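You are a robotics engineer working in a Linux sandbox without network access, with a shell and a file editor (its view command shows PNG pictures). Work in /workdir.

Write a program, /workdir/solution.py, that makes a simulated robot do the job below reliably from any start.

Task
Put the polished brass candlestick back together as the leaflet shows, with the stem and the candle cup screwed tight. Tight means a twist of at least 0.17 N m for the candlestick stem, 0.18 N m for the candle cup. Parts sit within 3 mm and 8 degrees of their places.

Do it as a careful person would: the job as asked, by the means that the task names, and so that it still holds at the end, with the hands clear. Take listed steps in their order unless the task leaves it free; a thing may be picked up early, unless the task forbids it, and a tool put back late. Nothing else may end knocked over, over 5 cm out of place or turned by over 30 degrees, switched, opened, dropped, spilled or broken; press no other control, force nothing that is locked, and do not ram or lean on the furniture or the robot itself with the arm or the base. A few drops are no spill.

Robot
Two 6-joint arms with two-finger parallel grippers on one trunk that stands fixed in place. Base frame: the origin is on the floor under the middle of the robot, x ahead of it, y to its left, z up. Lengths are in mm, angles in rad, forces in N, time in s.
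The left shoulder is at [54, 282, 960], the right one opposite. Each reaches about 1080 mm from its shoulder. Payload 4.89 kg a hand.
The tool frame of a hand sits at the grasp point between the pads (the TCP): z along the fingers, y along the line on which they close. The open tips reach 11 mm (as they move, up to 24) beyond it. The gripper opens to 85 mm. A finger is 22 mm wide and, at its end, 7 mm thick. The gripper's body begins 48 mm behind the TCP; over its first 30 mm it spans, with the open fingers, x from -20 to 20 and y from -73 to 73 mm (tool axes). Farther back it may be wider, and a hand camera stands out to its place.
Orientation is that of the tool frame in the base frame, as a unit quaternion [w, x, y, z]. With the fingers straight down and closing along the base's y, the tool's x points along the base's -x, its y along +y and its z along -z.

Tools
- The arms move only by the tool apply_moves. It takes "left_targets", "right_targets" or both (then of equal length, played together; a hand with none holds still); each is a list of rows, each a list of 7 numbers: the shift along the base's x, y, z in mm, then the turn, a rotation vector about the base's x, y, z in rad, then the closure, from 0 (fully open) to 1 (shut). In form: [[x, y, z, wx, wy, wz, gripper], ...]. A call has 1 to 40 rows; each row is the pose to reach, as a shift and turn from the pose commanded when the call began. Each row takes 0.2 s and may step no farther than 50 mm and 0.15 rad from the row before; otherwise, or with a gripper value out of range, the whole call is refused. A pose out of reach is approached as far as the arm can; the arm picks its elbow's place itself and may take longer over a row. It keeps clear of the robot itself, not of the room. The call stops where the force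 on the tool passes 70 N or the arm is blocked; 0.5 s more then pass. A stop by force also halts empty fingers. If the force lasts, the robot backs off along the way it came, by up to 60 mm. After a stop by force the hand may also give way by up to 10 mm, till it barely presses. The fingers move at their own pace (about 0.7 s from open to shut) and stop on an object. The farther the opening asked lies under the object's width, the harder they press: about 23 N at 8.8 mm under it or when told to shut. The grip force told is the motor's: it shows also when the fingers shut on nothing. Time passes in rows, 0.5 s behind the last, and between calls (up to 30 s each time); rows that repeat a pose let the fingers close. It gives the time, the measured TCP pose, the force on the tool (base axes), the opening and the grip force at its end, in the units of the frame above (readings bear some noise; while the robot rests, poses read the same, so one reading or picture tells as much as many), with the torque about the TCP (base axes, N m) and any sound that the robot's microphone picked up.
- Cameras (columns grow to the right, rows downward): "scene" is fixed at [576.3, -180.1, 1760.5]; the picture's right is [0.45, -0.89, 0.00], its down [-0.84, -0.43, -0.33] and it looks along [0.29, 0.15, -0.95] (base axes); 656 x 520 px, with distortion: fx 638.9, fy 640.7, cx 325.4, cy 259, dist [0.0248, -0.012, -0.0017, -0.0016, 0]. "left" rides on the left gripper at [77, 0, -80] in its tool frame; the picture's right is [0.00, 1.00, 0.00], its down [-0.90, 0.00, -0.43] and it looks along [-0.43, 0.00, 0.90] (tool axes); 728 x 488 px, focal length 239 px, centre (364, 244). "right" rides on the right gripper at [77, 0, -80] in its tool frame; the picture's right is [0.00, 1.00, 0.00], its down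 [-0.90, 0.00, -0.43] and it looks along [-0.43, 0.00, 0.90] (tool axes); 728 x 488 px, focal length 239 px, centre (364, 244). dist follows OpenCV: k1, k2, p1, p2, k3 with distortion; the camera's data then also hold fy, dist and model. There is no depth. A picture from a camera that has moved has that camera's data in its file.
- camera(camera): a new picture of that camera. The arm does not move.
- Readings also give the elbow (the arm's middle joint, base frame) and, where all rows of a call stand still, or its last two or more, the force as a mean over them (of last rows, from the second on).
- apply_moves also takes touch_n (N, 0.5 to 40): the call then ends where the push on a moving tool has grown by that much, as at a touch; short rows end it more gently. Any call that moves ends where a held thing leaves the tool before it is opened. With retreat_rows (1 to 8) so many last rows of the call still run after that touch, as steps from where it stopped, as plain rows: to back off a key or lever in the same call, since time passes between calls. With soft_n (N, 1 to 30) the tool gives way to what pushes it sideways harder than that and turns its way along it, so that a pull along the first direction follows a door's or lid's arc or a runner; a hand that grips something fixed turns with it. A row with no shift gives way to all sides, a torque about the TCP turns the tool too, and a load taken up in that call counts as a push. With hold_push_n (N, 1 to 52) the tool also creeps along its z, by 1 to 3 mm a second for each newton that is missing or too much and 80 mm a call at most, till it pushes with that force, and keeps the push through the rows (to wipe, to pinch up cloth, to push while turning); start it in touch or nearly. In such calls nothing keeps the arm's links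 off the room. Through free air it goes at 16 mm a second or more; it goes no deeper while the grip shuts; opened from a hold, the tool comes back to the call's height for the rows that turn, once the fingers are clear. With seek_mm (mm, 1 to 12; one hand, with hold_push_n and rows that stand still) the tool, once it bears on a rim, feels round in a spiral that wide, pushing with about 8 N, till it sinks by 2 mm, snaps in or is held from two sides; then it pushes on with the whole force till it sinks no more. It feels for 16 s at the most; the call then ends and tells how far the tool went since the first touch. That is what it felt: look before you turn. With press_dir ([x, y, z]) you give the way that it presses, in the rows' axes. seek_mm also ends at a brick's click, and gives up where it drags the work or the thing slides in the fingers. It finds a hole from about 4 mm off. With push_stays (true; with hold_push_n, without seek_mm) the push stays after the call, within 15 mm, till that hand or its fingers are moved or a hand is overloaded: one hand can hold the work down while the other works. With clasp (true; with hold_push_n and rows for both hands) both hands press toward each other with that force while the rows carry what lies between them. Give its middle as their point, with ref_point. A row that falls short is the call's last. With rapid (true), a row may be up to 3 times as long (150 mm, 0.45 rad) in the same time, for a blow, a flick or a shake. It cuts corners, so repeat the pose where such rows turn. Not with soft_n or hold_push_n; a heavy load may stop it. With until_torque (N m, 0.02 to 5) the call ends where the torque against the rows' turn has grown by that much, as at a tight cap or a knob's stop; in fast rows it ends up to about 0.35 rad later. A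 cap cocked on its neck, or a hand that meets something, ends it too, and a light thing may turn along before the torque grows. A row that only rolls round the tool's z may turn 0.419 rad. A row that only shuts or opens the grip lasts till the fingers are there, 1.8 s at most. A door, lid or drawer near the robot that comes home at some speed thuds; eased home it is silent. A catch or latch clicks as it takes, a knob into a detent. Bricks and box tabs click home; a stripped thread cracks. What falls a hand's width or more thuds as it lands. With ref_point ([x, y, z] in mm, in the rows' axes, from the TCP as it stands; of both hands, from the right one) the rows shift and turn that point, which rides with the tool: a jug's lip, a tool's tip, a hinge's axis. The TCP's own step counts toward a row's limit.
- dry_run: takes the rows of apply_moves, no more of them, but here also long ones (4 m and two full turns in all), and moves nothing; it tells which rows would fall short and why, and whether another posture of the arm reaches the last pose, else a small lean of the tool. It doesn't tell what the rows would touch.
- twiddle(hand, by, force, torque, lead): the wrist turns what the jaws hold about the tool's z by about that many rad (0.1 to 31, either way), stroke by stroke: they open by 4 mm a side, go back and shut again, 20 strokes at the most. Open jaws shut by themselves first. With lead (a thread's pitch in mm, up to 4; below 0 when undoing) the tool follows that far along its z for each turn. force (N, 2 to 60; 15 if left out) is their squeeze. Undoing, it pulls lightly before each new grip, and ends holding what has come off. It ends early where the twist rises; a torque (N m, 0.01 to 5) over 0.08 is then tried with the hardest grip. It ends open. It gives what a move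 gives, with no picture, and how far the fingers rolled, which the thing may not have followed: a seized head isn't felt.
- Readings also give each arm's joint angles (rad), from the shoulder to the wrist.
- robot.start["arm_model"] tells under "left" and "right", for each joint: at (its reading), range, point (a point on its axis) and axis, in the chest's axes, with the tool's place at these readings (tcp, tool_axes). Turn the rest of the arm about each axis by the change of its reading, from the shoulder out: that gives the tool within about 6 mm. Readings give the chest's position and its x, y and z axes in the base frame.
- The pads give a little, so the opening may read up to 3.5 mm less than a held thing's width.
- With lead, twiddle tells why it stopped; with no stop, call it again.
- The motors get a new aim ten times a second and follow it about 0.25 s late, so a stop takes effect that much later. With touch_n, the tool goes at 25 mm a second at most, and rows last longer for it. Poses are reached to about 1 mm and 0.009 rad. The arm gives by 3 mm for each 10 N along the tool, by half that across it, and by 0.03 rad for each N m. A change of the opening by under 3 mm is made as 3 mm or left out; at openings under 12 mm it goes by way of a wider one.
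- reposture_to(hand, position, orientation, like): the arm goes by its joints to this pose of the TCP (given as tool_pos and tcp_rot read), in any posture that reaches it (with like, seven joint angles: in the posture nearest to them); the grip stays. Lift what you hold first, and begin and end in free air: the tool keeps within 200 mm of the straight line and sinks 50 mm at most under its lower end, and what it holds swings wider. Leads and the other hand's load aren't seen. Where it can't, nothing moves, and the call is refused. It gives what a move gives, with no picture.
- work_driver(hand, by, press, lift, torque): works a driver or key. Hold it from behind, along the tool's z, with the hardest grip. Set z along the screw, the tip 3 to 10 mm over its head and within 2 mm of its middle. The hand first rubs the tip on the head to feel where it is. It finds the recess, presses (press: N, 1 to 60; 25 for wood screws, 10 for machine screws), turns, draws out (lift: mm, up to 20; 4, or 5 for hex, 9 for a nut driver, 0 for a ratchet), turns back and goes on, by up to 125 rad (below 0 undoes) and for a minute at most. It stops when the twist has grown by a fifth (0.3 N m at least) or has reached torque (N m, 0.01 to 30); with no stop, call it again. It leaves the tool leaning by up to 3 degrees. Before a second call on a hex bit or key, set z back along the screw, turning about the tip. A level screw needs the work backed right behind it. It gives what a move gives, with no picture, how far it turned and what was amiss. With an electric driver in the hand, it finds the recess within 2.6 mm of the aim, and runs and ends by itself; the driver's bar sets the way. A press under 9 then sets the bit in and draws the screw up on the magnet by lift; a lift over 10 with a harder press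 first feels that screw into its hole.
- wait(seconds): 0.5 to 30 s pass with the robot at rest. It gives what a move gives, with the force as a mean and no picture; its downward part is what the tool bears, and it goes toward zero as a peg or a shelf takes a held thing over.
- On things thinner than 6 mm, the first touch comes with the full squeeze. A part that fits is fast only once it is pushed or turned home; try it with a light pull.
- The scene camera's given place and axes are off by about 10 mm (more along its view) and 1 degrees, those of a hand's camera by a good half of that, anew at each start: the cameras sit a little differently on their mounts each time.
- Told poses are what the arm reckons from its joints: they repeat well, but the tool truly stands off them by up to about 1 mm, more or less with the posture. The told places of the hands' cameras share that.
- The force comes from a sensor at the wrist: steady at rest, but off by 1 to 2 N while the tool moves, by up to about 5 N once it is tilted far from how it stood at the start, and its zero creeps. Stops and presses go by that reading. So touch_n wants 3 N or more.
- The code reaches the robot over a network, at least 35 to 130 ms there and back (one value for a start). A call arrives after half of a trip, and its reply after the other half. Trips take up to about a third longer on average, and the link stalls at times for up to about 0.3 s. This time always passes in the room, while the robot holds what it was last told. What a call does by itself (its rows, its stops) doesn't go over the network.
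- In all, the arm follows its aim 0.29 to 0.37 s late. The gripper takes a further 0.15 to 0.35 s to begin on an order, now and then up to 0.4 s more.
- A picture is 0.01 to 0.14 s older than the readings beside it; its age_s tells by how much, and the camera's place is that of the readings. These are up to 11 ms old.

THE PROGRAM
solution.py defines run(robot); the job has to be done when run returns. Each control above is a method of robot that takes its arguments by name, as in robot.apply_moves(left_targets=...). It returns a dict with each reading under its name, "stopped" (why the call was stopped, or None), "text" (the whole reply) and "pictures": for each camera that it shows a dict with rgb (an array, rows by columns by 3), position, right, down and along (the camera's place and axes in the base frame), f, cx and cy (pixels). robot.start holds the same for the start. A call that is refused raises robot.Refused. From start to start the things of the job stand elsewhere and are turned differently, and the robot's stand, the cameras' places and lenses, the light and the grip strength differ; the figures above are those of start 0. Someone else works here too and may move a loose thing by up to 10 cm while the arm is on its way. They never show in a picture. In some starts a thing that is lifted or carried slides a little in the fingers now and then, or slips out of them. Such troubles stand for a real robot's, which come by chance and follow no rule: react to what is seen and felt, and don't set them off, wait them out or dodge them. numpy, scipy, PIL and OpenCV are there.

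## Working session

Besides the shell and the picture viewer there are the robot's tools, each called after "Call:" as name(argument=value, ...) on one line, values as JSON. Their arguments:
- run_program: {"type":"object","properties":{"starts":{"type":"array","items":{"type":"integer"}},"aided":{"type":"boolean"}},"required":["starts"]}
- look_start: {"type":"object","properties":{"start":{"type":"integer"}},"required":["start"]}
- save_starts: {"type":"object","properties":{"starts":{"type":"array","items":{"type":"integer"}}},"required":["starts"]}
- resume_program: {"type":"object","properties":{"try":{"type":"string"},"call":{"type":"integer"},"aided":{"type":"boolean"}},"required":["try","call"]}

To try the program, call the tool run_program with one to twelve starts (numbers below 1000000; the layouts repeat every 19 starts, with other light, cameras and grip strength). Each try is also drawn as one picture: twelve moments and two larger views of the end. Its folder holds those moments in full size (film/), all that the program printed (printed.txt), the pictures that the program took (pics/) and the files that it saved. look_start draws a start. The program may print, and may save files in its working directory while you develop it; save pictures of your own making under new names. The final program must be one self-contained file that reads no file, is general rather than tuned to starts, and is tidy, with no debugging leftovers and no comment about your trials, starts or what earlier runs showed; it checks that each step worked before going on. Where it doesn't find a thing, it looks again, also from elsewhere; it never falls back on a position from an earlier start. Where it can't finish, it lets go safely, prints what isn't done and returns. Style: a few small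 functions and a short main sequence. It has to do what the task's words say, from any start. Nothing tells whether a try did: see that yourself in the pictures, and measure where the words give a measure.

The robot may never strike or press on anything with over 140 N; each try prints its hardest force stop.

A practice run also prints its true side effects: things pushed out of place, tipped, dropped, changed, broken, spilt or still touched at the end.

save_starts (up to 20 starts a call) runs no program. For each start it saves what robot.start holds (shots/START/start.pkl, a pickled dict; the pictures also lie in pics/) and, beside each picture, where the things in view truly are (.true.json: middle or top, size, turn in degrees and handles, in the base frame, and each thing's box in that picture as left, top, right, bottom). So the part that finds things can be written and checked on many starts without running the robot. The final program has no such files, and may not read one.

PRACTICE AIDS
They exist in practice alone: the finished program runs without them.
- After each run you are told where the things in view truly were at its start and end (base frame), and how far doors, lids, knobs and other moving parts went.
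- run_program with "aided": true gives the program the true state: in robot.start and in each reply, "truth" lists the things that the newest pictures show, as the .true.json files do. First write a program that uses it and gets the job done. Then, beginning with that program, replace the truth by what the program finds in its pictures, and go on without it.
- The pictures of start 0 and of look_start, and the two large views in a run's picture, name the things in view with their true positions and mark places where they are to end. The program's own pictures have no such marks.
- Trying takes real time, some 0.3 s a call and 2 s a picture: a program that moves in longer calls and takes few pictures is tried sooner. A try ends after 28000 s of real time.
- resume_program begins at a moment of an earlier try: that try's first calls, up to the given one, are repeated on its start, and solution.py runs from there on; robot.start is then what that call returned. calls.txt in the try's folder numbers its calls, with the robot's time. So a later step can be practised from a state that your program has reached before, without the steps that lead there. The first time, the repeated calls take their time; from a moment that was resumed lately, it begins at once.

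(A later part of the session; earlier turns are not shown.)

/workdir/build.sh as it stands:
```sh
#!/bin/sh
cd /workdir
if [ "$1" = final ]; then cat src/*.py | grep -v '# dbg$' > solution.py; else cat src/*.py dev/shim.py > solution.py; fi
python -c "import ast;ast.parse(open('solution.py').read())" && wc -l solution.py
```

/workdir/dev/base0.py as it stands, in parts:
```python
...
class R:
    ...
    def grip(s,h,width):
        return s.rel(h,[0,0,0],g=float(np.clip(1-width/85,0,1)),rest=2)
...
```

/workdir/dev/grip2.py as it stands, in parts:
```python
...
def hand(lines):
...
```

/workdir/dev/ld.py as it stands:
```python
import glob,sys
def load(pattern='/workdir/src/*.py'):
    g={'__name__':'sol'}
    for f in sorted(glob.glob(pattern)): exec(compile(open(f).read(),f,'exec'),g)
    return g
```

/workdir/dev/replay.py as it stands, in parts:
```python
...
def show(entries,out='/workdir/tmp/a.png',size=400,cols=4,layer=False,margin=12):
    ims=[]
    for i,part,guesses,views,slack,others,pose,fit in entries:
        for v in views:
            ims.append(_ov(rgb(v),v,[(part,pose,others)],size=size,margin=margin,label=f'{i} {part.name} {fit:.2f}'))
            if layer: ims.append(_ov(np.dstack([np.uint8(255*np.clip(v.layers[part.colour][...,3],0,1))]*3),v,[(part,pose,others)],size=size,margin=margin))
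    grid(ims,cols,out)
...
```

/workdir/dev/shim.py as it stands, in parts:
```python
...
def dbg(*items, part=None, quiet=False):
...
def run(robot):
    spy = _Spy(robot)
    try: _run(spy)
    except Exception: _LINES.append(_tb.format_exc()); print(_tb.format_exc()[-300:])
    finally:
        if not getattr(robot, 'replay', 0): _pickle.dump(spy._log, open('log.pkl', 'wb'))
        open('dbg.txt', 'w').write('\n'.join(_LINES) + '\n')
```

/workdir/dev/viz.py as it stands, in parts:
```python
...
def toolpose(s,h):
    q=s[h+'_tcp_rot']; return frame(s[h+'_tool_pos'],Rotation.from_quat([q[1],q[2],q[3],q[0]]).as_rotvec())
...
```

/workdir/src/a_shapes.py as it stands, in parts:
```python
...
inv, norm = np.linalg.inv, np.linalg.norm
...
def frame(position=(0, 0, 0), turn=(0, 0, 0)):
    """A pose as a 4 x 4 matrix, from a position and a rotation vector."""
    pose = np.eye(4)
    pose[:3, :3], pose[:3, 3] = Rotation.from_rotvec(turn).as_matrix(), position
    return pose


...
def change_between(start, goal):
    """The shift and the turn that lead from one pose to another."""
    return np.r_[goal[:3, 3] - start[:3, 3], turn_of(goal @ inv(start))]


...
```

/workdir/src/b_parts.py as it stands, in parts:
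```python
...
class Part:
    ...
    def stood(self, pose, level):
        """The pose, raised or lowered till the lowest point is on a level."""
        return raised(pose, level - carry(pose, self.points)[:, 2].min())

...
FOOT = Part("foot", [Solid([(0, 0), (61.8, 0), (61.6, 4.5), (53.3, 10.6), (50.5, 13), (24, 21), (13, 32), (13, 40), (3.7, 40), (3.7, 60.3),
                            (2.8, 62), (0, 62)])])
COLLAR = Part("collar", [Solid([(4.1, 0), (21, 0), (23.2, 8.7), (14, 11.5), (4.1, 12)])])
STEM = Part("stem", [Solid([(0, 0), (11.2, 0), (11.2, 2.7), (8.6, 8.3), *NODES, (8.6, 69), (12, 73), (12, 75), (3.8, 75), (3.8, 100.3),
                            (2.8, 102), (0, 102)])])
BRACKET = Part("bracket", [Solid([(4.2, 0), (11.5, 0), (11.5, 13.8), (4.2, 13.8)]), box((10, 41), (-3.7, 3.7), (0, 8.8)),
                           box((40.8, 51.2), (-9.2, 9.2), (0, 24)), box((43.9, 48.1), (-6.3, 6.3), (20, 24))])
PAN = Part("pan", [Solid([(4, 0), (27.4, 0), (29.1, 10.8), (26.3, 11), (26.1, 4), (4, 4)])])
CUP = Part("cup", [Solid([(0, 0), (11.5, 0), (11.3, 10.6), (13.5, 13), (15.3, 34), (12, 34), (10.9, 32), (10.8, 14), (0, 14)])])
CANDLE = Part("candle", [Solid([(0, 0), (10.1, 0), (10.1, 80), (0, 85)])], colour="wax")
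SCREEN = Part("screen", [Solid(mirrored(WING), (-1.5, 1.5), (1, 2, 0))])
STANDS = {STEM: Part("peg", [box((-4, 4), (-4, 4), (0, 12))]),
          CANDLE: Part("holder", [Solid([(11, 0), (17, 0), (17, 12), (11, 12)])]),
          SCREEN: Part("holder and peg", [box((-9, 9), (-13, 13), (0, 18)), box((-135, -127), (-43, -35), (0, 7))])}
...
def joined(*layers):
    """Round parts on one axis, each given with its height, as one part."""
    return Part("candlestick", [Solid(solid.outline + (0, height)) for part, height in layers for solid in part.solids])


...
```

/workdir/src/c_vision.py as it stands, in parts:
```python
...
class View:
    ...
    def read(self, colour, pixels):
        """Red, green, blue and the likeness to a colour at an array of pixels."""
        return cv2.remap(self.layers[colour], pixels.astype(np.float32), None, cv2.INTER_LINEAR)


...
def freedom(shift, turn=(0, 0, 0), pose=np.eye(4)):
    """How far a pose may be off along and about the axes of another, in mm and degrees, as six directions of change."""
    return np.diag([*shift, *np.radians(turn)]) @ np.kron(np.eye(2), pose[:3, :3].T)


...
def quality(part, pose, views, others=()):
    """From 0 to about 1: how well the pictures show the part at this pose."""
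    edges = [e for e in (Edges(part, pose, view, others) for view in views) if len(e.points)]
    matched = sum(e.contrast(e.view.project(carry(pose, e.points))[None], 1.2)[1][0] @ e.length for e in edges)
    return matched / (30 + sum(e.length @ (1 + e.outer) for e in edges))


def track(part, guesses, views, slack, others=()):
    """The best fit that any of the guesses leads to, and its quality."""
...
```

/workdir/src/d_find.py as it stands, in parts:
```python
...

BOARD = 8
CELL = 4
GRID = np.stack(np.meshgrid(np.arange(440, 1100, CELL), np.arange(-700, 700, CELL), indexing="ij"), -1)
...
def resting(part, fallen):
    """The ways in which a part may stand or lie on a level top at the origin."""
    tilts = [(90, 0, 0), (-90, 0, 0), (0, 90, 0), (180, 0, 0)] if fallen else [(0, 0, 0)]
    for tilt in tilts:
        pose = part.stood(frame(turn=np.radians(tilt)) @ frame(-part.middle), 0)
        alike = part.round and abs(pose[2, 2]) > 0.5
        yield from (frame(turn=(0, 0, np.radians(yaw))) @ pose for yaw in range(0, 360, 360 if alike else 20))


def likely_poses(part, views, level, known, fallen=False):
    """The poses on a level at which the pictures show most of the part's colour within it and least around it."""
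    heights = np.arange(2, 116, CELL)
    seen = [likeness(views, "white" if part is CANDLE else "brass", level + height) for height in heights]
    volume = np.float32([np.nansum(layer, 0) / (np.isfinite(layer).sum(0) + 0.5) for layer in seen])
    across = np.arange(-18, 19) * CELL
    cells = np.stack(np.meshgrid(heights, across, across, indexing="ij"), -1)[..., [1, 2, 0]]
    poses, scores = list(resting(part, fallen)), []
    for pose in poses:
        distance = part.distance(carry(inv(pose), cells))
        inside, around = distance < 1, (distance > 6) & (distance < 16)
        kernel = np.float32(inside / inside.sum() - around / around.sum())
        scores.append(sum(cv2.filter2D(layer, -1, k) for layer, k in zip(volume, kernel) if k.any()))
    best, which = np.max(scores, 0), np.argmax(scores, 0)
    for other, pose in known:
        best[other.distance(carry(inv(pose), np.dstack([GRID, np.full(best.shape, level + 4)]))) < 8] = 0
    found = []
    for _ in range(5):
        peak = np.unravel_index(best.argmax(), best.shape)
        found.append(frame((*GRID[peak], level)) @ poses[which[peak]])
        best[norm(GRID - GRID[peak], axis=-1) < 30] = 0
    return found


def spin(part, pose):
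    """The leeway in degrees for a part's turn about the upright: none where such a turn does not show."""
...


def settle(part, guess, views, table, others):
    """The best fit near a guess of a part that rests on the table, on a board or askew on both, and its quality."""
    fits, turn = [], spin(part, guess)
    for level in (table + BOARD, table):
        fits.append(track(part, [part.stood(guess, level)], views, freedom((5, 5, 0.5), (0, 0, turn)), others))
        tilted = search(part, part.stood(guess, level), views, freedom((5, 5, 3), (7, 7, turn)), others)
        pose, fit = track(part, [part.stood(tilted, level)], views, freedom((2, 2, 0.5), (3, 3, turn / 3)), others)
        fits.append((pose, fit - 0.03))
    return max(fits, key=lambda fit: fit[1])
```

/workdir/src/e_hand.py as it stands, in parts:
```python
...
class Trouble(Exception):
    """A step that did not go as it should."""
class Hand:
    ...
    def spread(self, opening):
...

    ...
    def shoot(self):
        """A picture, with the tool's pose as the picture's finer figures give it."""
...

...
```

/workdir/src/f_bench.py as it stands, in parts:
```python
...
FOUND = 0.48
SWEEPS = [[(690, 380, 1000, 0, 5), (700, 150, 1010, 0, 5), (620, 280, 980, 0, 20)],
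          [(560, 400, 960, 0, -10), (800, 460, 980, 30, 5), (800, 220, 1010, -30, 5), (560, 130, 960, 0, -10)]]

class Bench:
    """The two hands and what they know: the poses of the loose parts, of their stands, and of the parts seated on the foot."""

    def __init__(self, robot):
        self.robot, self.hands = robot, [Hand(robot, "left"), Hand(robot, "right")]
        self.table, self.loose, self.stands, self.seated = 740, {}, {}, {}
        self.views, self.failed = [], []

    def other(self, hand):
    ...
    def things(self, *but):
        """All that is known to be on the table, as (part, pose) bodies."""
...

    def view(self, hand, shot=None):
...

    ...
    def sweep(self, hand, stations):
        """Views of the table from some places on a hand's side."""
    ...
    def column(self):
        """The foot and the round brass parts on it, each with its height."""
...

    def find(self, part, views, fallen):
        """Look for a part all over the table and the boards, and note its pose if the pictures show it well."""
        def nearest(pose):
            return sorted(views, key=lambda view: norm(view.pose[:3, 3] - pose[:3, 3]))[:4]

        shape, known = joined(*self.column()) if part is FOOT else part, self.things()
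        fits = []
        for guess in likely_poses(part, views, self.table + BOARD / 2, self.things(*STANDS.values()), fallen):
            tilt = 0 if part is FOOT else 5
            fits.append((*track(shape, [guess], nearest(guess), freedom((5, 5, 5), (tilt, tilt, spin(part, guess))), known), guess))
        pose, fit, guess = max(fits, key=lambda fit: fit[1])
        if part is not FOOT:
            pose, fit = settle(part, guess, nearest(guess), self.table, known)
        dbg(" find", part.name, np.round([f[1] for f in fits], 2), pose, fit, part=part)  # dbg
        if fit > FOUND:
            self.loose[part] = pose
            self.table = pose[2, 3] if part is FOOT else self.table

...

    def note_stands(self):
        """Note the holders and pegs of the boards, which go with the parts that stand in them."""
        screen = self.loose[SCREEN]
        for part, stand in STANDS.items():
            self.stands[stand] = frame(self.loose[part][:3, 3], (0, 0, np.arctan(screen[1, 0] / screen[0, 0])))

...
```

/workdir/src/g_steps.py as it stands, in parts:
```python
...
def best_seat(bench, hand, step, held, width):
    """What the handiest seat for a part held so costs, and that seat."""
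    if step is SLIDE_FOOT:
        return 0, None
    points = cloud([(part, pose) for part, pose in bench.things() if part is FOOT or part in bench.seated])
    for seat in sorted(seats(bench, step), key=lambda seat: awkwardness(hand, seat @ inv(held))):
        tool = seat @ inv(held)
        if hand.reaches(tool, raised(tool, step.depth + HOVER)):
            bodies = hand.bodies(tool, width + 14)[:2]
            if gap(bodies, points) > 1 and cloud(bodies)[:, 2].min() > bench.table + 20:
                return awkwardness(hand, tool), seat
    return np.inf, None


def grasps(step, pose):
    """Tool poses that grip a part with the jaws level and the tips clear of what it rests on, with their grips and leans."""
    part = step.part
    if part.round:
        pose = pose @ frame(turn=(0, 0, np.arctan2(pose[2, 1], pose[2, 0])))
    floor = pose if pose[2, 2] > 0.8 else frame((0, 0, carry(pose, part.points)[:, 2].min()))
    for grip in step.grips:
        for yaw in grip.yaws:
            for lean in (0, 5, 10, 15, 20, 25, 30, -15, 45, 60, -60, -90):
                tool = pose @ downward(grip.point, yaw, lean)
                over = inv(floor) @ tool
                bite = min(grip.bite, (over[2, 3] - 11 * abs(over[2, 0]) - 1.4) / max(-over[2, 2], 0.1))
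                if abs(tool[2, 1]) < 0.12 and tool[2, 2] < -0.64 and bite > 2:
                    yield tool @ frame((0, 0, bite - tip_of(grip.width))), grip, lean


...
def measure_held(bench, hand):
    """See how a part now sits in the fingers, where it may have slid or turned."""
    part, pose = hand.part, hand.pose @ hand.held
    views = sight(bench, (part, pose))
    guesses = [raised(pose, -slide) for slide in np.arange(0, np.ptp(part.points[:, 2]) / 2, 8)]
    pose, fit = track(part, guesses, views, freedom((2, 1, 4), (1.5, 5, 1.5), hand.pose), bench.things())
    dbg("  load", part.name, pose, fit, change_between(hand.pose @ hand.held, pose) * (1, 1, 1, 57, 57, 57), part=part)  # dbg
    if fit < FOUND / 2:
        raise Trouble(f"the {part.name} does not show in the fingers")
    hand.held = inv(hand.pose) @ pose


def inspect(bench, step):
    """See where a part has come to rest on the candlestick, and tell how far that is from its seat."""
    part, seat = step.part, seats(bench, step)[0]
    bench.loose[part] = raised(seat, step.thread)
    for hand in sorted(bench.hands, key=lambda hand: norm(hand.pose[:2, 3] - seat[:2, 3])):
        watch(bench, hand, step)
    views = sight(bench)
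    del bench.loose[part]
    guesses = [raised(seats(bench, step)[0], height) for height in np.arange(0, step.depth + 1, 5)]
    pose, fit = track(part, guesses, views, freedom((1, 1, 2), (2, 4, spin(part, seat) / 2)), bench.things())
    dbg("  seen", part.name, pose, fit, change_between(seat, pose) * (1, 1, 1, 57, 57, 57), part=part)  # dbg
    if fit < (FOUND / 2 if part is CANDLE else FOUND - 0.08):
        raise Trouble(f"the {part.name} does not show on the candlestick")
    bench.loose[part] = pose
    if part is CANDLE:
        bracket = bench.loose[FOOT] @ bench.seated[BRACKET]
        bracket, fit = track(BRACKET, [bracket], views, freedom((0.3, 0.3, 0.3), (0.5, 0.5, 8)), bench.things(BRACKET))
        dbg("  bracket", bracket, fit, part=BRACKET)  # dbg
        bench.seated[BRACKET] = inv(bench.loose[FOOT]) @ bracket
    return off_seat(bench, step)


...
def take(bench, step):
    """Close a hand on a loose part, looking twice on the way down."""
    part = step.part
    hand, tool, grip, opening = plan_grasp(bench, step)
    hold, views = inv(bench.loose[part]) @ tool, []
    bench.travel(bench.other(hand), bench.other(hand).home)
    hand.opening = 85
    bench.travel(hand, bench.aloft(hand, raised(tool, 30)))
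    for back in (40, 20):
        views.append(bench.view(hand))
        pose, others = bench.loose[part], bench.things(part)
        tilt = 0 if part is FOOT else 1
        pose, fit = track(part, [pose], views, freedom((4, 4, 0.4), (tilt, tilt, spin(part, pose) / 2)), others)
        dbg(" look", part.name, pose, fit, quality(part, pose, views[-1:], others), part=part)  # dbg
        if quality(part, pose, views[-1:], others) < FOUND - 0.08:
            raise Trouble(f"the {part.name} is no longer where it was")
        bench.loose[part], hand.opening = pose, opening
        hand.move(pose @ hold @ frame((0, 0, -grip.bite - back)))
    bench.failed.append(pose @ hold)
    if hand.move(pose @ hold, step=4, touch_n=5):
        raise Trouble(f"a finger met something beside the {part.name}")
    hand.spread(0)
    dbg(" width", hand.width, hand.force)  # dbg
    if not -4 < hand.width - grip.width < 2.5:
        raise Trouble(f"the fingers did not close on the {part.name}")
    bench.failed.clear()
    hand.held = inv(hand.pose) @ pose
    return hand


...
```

```bash
cd /workdir; ls -la --time-style=full-iso runs/013_*/dbg.txt; grep -h find runs/013_start0/dbg.txt runs/013_start7/dbg.txt | cut -c1-150; grep -v "find \(foot\|screen\|stem\|pan\|cup\|bracket\|candle\)" runs/013_start4/dbg.txt | cut -c1-160; grep -A30 "plan candle" runs/013_start13/dbg.txt | grep -v stack| cut -c1-160
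```

```text
-rw-r--r-- 1 agent agent 1138 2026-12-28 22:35:10.231646050 +0000 runs/013_start0/dbg.txt
-rw-r--r-- 1 agent agent 8776 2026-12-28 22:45:28.600261553 +0000 runs/013_start13/dbg.txt
-rw-r--r-- 1 agent agent 8975 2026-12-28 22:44:44.583782343 +0000 runs/013_start4/dbg.txt
-rw-r--r-- 1 agent agent 1132 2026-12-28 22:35:11.691640972 +0000 runs/013_start7/dbg.txt
 16  find foot [0.72 0.72 0.29 0.16 0.51] <803.2 -89.2 739.1 y0 t0.0> 0.72 ERR[0.2 -0.2 -0.9] t0 y211
 16  find screen [0.72 0.21 0.27 0.25 0.14] <904.5 -349.2 746.7 y-177 t5.3> 0.69 ERR[1.3 -0.1 -1.4] t4 y2
 16  find stem [0.77 0.36 0.37 0.13 0.35] <941.0 245.2 747.3 y0 t0.0> 0.77 ERR[1.0 0.2 -0.7] t0 y3
 16  find pan [0.61 0.46 0.29 0.33 0.26] <733.7 165.9 744.1 y-0 t12.1> 0.58 ERR[1.6 2.8 -1.6] t13 y251
 16  find candle [0.43 0.27 0.12 0.16 0.17] <944.9 135.2 747.5 y0 t0.0> 0.39 ERR[-0.1 0.2 -0.2] t0 y3
 16  find collar [0.72 0.37 0.3 0.32 0.25] <847.7 81.7 747.4 y0 t0.0> 0.72 ERR[0.7 -0.3 -0.6] t0 y-39
 16  find cup [0.7 0.46 0.42 0.43 0.21] <814.6 -478.3 747.0 y0 t0.0> 0.70 ERR[-0.4 -1.3 -1.0] t0 y120
 16  find bracket [0.72 0.44 0.32 0.41 0.35] <855.5 -314.6 747.0 y176 t0.0> 0.72 ERR[0.7 -0.1 -1.0] t0 y176
 16  find candle [0.19 0.21 0.43 0.19 0.14] <944.6 135.3 831.7 y-180 t0.0> 0.40 ERR[-0.4 0.3 -0.7] t0 y3
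 36  find candle [0.23 0.47 0.1 0.12 0.13] <945.5 134.9 747.3 y0 t0.0> 0.45 ERR[0.5 -0.1 -0.4] t0 y3
 36  find candle [0.18 0.18 0.2 0.18 0.2] <695.2 -233.0 749.0 y2 t90.0> 0.18 ERR[-207.4 -366.2 -41.0] t0 y3
 16  find foot [0.64 0.62 0.34 0.62 0.19] <874.0 -193.5 737.4 y0 t0.0> 0.64 ERR[-0.0 -0.5 -2.6] t0 y207
 16  find screen [0.64 0.34 0.22 0.28 0.18] <839.0 -449.3 745.7 y-173 t5.5> 0.61 ERR[1.7 -2.0 -2.4] t4 y6
 16  find stem [0.73 0.37 0.34 0.38 0.27] <882.3 247.5 746.4 y0 t0.0> 0.71 ERR[2.3 0.5 -1.6] t0 y-6
 16  find pan [0.69 0.45 0.3 0.32 0.33] <789.5 281.1 746.0 y0 t0.0> 0.67 ERR[1.5 1.1 -1.5] t0 y224
 16  find candle [0.41 0.15 0.23 0.1 0.2] <869.9 137.3 745.9 y0 t0.0> 0.38 ERR[0.9 0.3 -1.8] t0 y-6
 16  find collar [0.68 0.36 0.37 0.51 0.46] <761.6 106.0 746.0 y0 t0.0> 0.67 ERR[1.6 -0.0 -2.0] t0 y222
 16  find cup [0.68 0.42 0.41 0.38 0.5] <718.0 -556.3 745.8 y0 t0.0> 0.68 ERR[-1.0 -2.3 -2.2] t0 y256
 16  find bracket [0.65 0.41 0.21 0.37 0.24] <769.9 -443.5 745.6 y89 t0.0> 0.65 ERR[0.2 -1.6 -2.4] t0 y88
 16  find candle [0.19 0.2 0.16 0.13 0.41] <869.2 137.5 829.9 y-180 t0.0> 0.40 ERR[0.2 0.5 -2.4] t0 y-6
 36  find candle [0.43 0.22 0.13 0.11 0.28] <869.3 137.4 745.8 y0 t0.0> 0.39 ERR[0.3 0.4 -1.9] t0 y-6
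 36  find candle [0.19 0.21 0.13 0.15 0.43] <869.0 137.8 830.0 y-180 t0.0> 0.42 ERR[0.0 0.8 -2.3] t0 y-6
 16  find collar [0.61 0.61 0.38 0.5 0.37] <945.5 -514.7 739.1 y0 t0.0> 0.61 ERR[-2.5 -560.7 -8.9] t0 y101
 36 foot goal [809 -98.6] [756 -68]
 36 plan foot right 6.51 7.40 31.40 <808.5 -98.6 808.3 y30 t0.0>
 38  look foot <808.3 -99.5 740.0 y0 t0.0> 0.66 0.66 ERR[-0.7 0.5 -0.0] t0 y35
 40  look foot <808.3 -99.7 740.4 y0 t0.0> 0.69 0.70 ERR[-0.7 0.3 0.4] t0 y35
 43  width 7.50 [1.5, -1.9, 0.5]
 46 plan collar right 2.06 45 69 <945.5 -514.7 762.8 y30 t0.0>
 49  look collar <954.6 -517.2 739.1 y-0 t0.3> 0.11 0.11 ERR[6.5 -563.2 -8.9] t0 y101
 49 TROUBLE the collar is no longer where it was
 70  find collar [0.61 0.61 0.36 0.5 0.38] <945.3 -514.3 739.2 y0 t0.0> 0.61 ERR[-2.7 -560.3 -8.8] t0 y101
 90 plan collar right 2.05 45 69 <945.3 -514.3 763.0 y30 t0.0>
 92  look collar <954.0 -518.2 739.2 y0 t0.1> 0.12 0.12 ERR[6.0 -564.2 -8.8] t0 y101
 92 TROUBLE the collar is no longer where it was
113  find collar [0.59 0.61 0.37 0.49 0.38] <945.6 -514.9 739.1 y0 t0.0> 0.60 ERR[-2.4 -560.9 -8.9] t0 y101
133 plan collar right 2.06 45 69 <945.6 -514.9 762.9 y30 t0.0>
135  look collar <954.5 -515.5 739.2 y0 t0.1> 0.12 0.12 ERR[6.5 -561.5 -8.8] t0 y101
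135 TROUBLE the collar is no longer where it was
156  find collar [0.61 0.62 0.36 0.5 0.37] <944.9 -514.3 739.1 y0 t0.0> 0.60 ERR[-3.1 -560.3 -8.9] t0 y101
176 plan collar right 2.05 45 69 <944.9 -514.3 762.8 y30 t0.0>
178  look collar <954.5 -516.9 739.0 y0 t0.4> 0.12 0.12 ERR[6.6 -562.9 -9.0] t0 y101
178 TROUBLE the collar is no longer where it was
199  find collar [0.6 0.61 0.37 0.49 0.41] <946.0 -514.8 739.2 y0 t0.0> 0.61 ERR[-2.0 -560.8 -8.8] t0 y101
219 plan collar right 2.06 45 69 <946.0 -514.8 762.9 y30 t0.0>
221  look collar <954.5 -517.5 739.2 y0 t0.2> 0.11 0.11 ERR[6.5 -563.5 -8.8] t0 y101
221 TROUBLE the collar is no longer where it was
242  find collar [0.6 0.6 0.37 0.52 0.41] <947.8 48.0 747.1 y0 t0.0> 0.59 ERR[-0.2 2.0 -0.9] t0 y101
262 plan collar right 38.00 45 69 <943.7 40.9 773.4 y60 t25.0>
264  look collar <947.3 46.7 747.5 y-0 t0.7> 0.57 0.57 ERR[-0.7 0.7 -0.5] t0 y101
266  look collar <947.4 46.3 747.8 y0 t0.4> 0.58 0.56 ERR[-0.7 0.2 -0.2] t0 y101
269  width 0.00 [0.9, -4.8, 10.4]
269 TROUBLE the fingers did not close on the collar
293  find collar [0.53 0.6 0.36 0.53 0.38] <945.8 -514.7 738.9 y0 t0.0> 0.60 ERR[-17.2 -556.7 -8.1] t21 y94
313 plan collar right 4.58 45 69 <945.8 -514.7 762.6 y15 t0.0>
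315  look collar <954.8 -516.5 738.9 y-0 t0.1> 0.12 0.12 ERR[-8.2 -558.5 -8.1] t21 y94
315 TROUBLE the collar is no longer where it was
165 plan candle left 4.45 20 44 <778.2 205.8 812.6 y-30 t0.0>
168  look candle <778.1 205.7 747.9 y-0 t0.1> 0.56 0.56 ERR[0.1 -0.4 0.3] t0 y6
170  look candle <777.3 206.2 748.2 y-0 t0.5> 0.57 0.52 ERR[-0.4 -0.1 0.5] t0 y6
173  width 19.70 [-0.1, -0.2, 0.7]
179   load candle <745.1 -36.1 963.0 y-0 t0.4> 0.60 [1.01 0.31 -0.42 -0.13 -0.14 0.06] ERR[-0.1 -1.0 -0.7] t1 y5
182   load candle <744.5 -36.7 933.1 y-1 t0.3> 0.56 [0.14 -0.33 -0.7 -0.25 -0.01 -0.61] ERR[0.3 -0.5 -1.6] t0 y5
183   at entry [0.17 -0.2 -0.25 0.18 -0.21 0.22]
184    stop left stopped in row 16 (left hand): the force on the tool changed by as much as was asked; the  [744 -35.3 964] [0.2, -0.3, 1.0]
184   rest [0.2 0.16 -0.05 0.04 0.15 0.14] [0.2, -0.3, 1.0]
190   seen candle <744.0 -35.7 899.5 y0 t0.4> 0.34 [0.16 0.06 1.31 -0.39 -0.08 0] ERR[-0.1 -0.4 -0.1] t0 y6
190   bracket <743.7 -32.9 866.6 y-3 t0.3> 0.68 ERR[0.5 1.1 -0.5] t0 y0
190 plan screen right 13.39 3 27 <747.4 -335.2 850.2 y90 t4.2>
193  look screen <756.0 -335.0 747.3 y-0 t4.6> 0.69 0.69 ERR[0.5 0.0 -0.7] t4 y0
195  look screen <756.4 -334.7 747.4 y-0 t4.9> 0.69 0.67 ERR[0.6 0.2 -0.7] t4 y0
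198  width 2.90 [-1.7, 0.0, 1.8]
204   load screen <789.8 -35.5 936.3 y-3 t0.9> 0.68 [-0.67 -0.42 0.96 -0.37 0.43 0.09] ERR[-0.8 1.3 -0.6] t1 y-3
207   load screen <789.2 -34.8 905.2 y-3 t0.6> 0.68 [-0.35 0.68 -0.38 1 0.09 -0.01] ERR[-0.6 -0.4 -0.7] t0 y-3
208   at entry [0.13 -0.63 -0.47 -0.41 -0.12 -0.41]
209    stop right stopped in row 16 (right hand): the force on the tool changed by as much as was asked; the [790 -34.7 973] [-1.4, 0.2, 2.8]
209   rest [-0.14 -0.3 -0.23 -0.17 -0.27 0.01] [-1.4, 0.2, 2.8]
216   seen screen <789.0 -35.4 870.6 y-3 t0.5> 0.68 [-0.67 0.23 -0.18 -0.15 0.21 -0.11] ERR[0.4 -0.0 -0.2] t0 y-3
```

```bash
cd /workdir && cat > dev/calls.py <<'E'
import sys,pickle; sys.path.insert(0,'/workdir/dev')
from viz import *
L=pickle.load(open(sys.argv[1]+'/log.pkl','rb'))
for i in range(int(sys.argv[2]),int(sys.argv[3])+1):
    n,kw,r=L[i]
    if n=='camera': print(i,n,kw,[ (t['centre'],t['tilt']) for t in r.get('truth',[]) if len(sys.argv)>4 and sys.argv[4] in t['name']]); continue
    h=kw.get('hand') or [k for k in kw if 'targets' in k][0].split('_')[0]
    P=toolpose(r,h); rows=kw.get(h+'_targets',[[0]])
    print(i,n,h,len(rows),np.round(rows[-1],2).tolist(),'->',P[:3,3].round(1),'z',P[:3,2].round(3),'yz %.3f'%P[2,1],'w',r[h+'_grip_width'],'F',r[h+'_wrist_force'],(r['stopped'] or '')[:70],[k for k in r if 'reach' in k or 'sound' in k or 'heard' in k])
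E
python dev/calls.py runs/013_start4 263 271 collar; ls runs/013_start4/pics | grep png | tail -32 | head -12
```

```text
274_right.png
277_left.png
279_left.png
281_left.png
283_left.png
285_left.png
287_right.png
289_right.png
291_right.png
293_right.png
295_right.png
298_right.pngTraceback (most recent call last):
  File "/workdir/dev/calls.py", line 3, in <module>
    L=pickle.load(open(sys.argv[1]+'/log.pkl','rb'))
                  ~~~~^^^^^^^^^^^^^^^^^^^^^^^^^^^^^
FileNotFoundError: [Errno 2] No such file or directory: 'runs/013_start4/log.pkl'
```

```bash
cd /workdir && ls -la runs/013_start*/ | grep -v film; ls runs/013_start4/pics | grep -c png; ls runs/013_start13/pics | grep -c png; cat runs/013_start4/printed.txt | tail -3; ls runs/013_start4/pics | grep png | sed -n '80,140p' | tr '\n' ' '
```

```text
runs/013_start0/:
total 1364
drwxr-xr-x  4 agent agent    4096 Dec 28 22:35 .
drwxr-xr-x 37 agent agent    4096 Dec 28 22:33 ..
-rw-r--r--  1 agent agent     773 Jan  1  1970 calls.txt
-rw-r--r--  1 agent agent    1138 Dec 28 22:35 dbg.txt
drwxr-xr-x  2 agent agent    4096 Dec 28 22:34 pics
-rw-r--r--  1 agent agent      86 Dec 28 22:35 printed.txt
-rw-r--r--  1 agent agent   52194 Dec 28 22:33 solution.py

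runs/013_start13/:
total 1488
drwxr-xr-x  4 agent agent    4096 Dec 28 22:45 .
drwxr-xr-x 37 agent agent    4096 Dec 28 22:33 ..
-rw-r--r--  1 agent agent    4807 Jan  1  1970 calls.txt
-rw-r--r--  1 agent agent    8776 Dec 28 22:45 dbg.txt
drwxr-xr-x  2 agent agent    4096 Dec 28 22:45 pics
-rw-r--r--  1 agent agent       0 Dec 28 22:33 printed.txt
-rw-r--r--  1 agent agent   52194 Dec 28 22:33 solution.py

runs/013_start4/:
total 1608
drwxr-xr-x  4 agent agent    4096 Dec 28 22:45 .
drwxr-xr-x 37 agent agent    4096 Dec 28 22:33 ..
-rw-r--r--  1 agent agent    6837 Jan  1  1970 calls.txt
-rw-r--r--  1 agent agent    8975 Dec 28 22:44 dbg.txt
drwxr-xr-x  2 agent agent   12288 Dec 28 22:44 pics
-rw-r--r--  1 agent agent     427 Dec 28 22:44 printed.txt
-rw-r--r--  1 agent agent   52194 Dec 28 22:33 solution.py

runs/013_start7/:
total 1456
drwxr-xr-x  4 agent agent    4096 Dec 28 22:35 .
drwxr-xr-x 37 agent agent    4096 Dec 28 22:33 ..
-rw-r--r--  1 agent agent     773 Jan  1  1970 calls.txt
-rw-r--r--  1 agent agent    1132 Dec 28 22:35 dbg.txt
drwxr-xr-x  2 agent agent    4096 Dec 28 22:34 pics
-rw-r--r--  1 agent agent      86 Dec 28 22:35 printed.txt
-rw-r--r--  1 agent agent   52194 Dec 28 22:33 solution.py
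139
71
collar: the fingers did not close on the collar
collar: the collar is no longer where it was
Stopped: the collar could not be put in its place. Not done: collar, stem, bracket, pan, cup, candle, screen
203_right.png 205_right.png 213_left.png 215_left.png 217_left.png 219_left.png 221_right.png 224_right.png 226_right.png 228_right.png 231_left.png 233_left.png 235_left.png 237_left.png 239_left.png 241_right.png 243_right.png 245_right.png 248_right.png 250_right.png 252_right.png 259_left.png 262_left.png 264_left.png 266_left.png 268_right.png 270_right.png 272_right.png 274_right.png 277_left.png 279_left.png 281_left.png 283_left.png 285_left.png 287_right.png 289_right.png 291_right.png 293_right.png 295_right.png 298_right.png 300_right.png 313_left.png 316_left.png 318_left.png 320_left.png 322_right.png 324_right.png 326_right.png 328_right.png 331_left.png 333_left.png 335_left.png 337_left.png 339_left.png 341_right.png 343_right.png 345_right.png 347_right.png 349_right.png 352_right.png 
```

```bash
cd /workdir && sed -i "s/if not getattr(robot, 'replay', 0):/if type(robot).__name__ != 'Fake':/" dev/shim.py && ls runs/013_start4/pics | grep png | sed -n '118,130p' | tr '\n' ' '; sed -n '258,272p' runs/013_start4/calls.txt | tr '\n' ';'; python - <<'E'
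import cv2,numpy as np,glob
f=sorted(glob.glob('/workdir/runs/013_start4/pics/*.png'))
cams=[int(l.split()[0]) for l in open('/workdir/runs/013_start4/calls.txt') if 'camera' in l]
m=dict(zip(cams,f[len(f)-len(cams):])); print(m[264],m[266])
cv2.imwrite('/workdir/tmp/a.png',np.hstack([cv2.imread(m[264]),cv2.imread(m[266])]))
E
```

```text
295_right.png 298_right.png 300_right.png 313_left.png 316_left.png 318_left.png 320_left.png 322_right.png 324_right.png 326_right.png 328_right.png 331_left.png 333_left.png 258 514.0 s camera;259 516.8 s apply_moves;260 516.9 s camera;261 519.5 s apply_moves;262 519.6 s camera;263 526.9 s apply_moves;264 527.0 s camera;265 528.9 s apply_moves;266 529.0 s camera;267 530.5 s apply_moves;268 533.0 s apply_moves;269 536.2 s apply_moves;270 537.4 s apply_moves;271 538.8 s apply_moves;272 540.0 s apply_moves;/workdir/runs/013_start4/pics/298_right.png /workdir/runs/013_start4/pics/300_right.png
```

View /workdir/tmp/a.png

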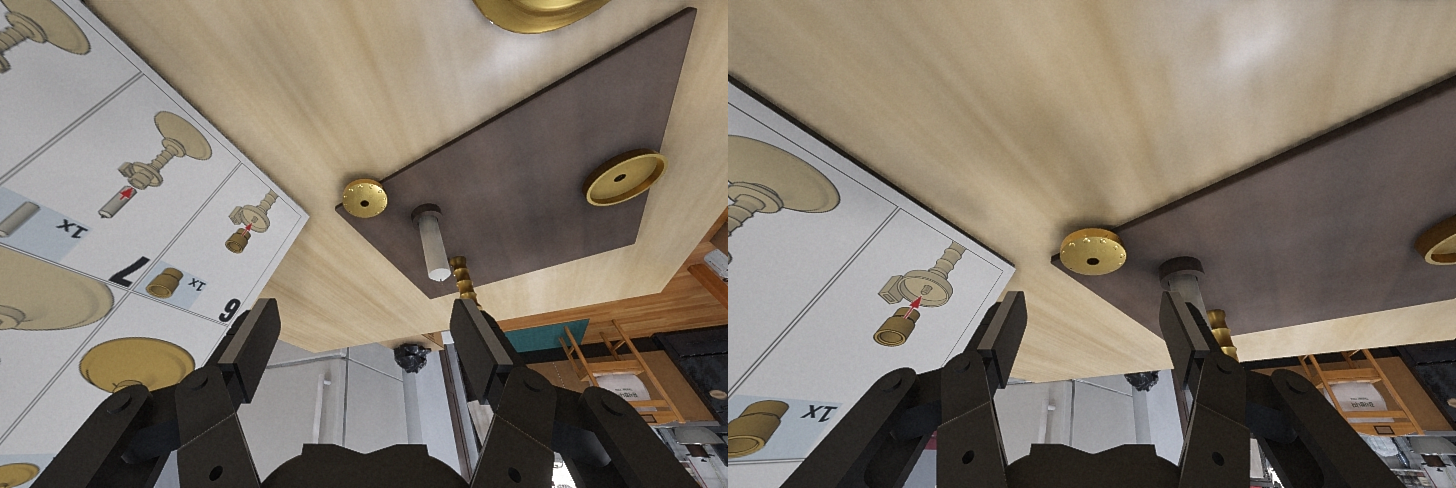

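```bash
cd /workdir && python - <<'E'
def sub(p,*pairs):
    s=open(p).read()
    for a,b in pairs:
        assert a in s,(p,a); s=s.replace(a,b)
    open(p,'w').write(s)
sub('src/c_vision.py',('''    return matched / (30 + sum(e.length @ (1 + e.outer) for e in edges))''',
'''    return matched / (30 + sum(e.length @ (1 + e.outer * (0.2 if part.colour == "wax" else 1)) for e in edges))'''))
sub('src/d_find.py',("BOARD = 8\n","TABLE, BOARD = 740, 748\n"),
('''    tilts = [(90, 0, 0), (-90, 0, 0), (0, 90, 0), (180, 0, 0)] if fallen else [(0, 0, 0)]
    for tilt in tilts:
''','''    tilts = {BRACKET: [(90, 0, 0), (-90, 0, 0)], COLLAR: [], PAN: []}.get(part, [(0, 90, 0)])
    tilts += [(180, 0, 0)] if part.middle[2] < 20 else []
    for tilt in tilts if fallen else [(0, 0, 0)]:
'''),
("def likely_poses(part, views, level, known, fallen=False):","def likely_poses(part, views, known, fallen):"),
("The poses on a level at which","The poses at which"),
("    heights = np.arange(2, 116, CELL)\n","    level, heights = (TABLE + BOARD) / 2, np.arange(2, 116, CELL)\n"),
("def settle(part, guess, views, table, others):","def settle(part, guess, views, others):"),
("for level in (table + BOARD, table):","for level in (BOARD, TABLE):"))
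s=open('src/f_bench.py').read()
a=s.index("    def find(self"); b=s.index("    def note_stands")
s=s[:a]+'''    def find(self, part):
        """Look for a part all over the table, upright or else fallen, and note its pose if the pictures show it well."""
        def nearest(pose):
            return sorted(self.views, key=lambda view: norm(view.pose[:3, 3] - pose[:3, 3]))[:5]

        known, best = self.things(), FOUND
        for fallen in (False, True):
            guesses = likely_poses(part, self.views, self.things(*STANDS.values()), fallen)
            if part is FOOT:
                fits = [track(joined(*self.column()), [part.stood(g, TABLE)], nearest(g), freedom((6, 6, 0.5))) for g in guesses]
                pose, fit = max(fits, key=lambda fit: fit[1])
            else:
                fits = [track(part, [g], nearest(g), freedom((5, 5, 5), (5, 5, spin(part, g))), known) for g in guesses]
                guess = guesses[np.argmax([fit for _, fit in fits])]
                pose, fit = settle(part, guess, nearest(guess), known)
            dbg(" find", part.name, np.round([f[1] for f in fits], 2), pose, fit, part=part)  # dbg
            if fit > best:
                self.loose[part], best = pose, fit + 0.02
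            if fit > 0.6 or part is FOOT:
                break

    def survey(self):
        """Find anew all that is not seated, looking again from elsewhere for what does not show."""
        parts = [part for part in (FOOT, SCREEN, STEM, PAN, CANDLE, CUP, COLLAR, BRACKET) if part not in self.seated]
        self.views, before = [], self.loose
        for stations in SWEEPS:
            self.views += [view for hand in self.hands for view in self.sweep(hand, stations)]
            self.loose = {}
            for part in parts:
                self.find(part)
            missing = [part.name for part in parts if part not in self.loose]
            self.loose = self.loose if FOOT in self.loose else before
            if not missing:
                return
        raise Trouble("not found: " + ", ".join(missing))

'''+s[b:]
s=s.replace("self.table, self.loose, self.stands, self.seated = 740, {}, {}, {}\n        self.views, self.failed = [], []","self.loose, self.stands, self.seated, self.views, self.failed = {}, {}, {}, [], []").replace("self.table","TABLE")
a=s.index("SWEEPS ="); b=s.index("class Bench")
s=s[:a]+'''SWEEPS = [[(720, 470, 990, 0, 0), (850, 310, 1000, 0, 5), (720, 140, 1010, 0, 5)],
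          [(560, 430, 960, 0, -10), (830, 500, 960, 30, 5), (820, 170, 1010, -30, 10), (560, 130, 960, 0, -10)]]


'''+s[b:]
open('src/f_bench.py','w').write(s)
sub('src/g_steps.py',("bench.table","TABLE"),
('''                over = inv(floor) @ tool
''','''                tool = tool @ frame((-np.clip(lean / 4, -5, 5) * (grip.bite < 8 and part.round), 0, 0))
                over = inv(floor) @ tool
'''),
("    if fit < (FOUND / 2 if part is CANDLE else FOUND - 0.08):","    if fit < FOUND - 0.08:"),
("    if fit < FOUND / 2:","    if fit < FOUND - 0.15:"),
('''    hand.spread(0)
''','''    if grip.bite < 8: hand.shoot(); dbg(" at grip", change_between(hand.pose, pose @ hold) * (1, 1, 1, 57, 57, 57), hand.force)  # dbg
    hand.spread(0)
'''))
E
./build.sh
```

```text
1016 solution.py
```

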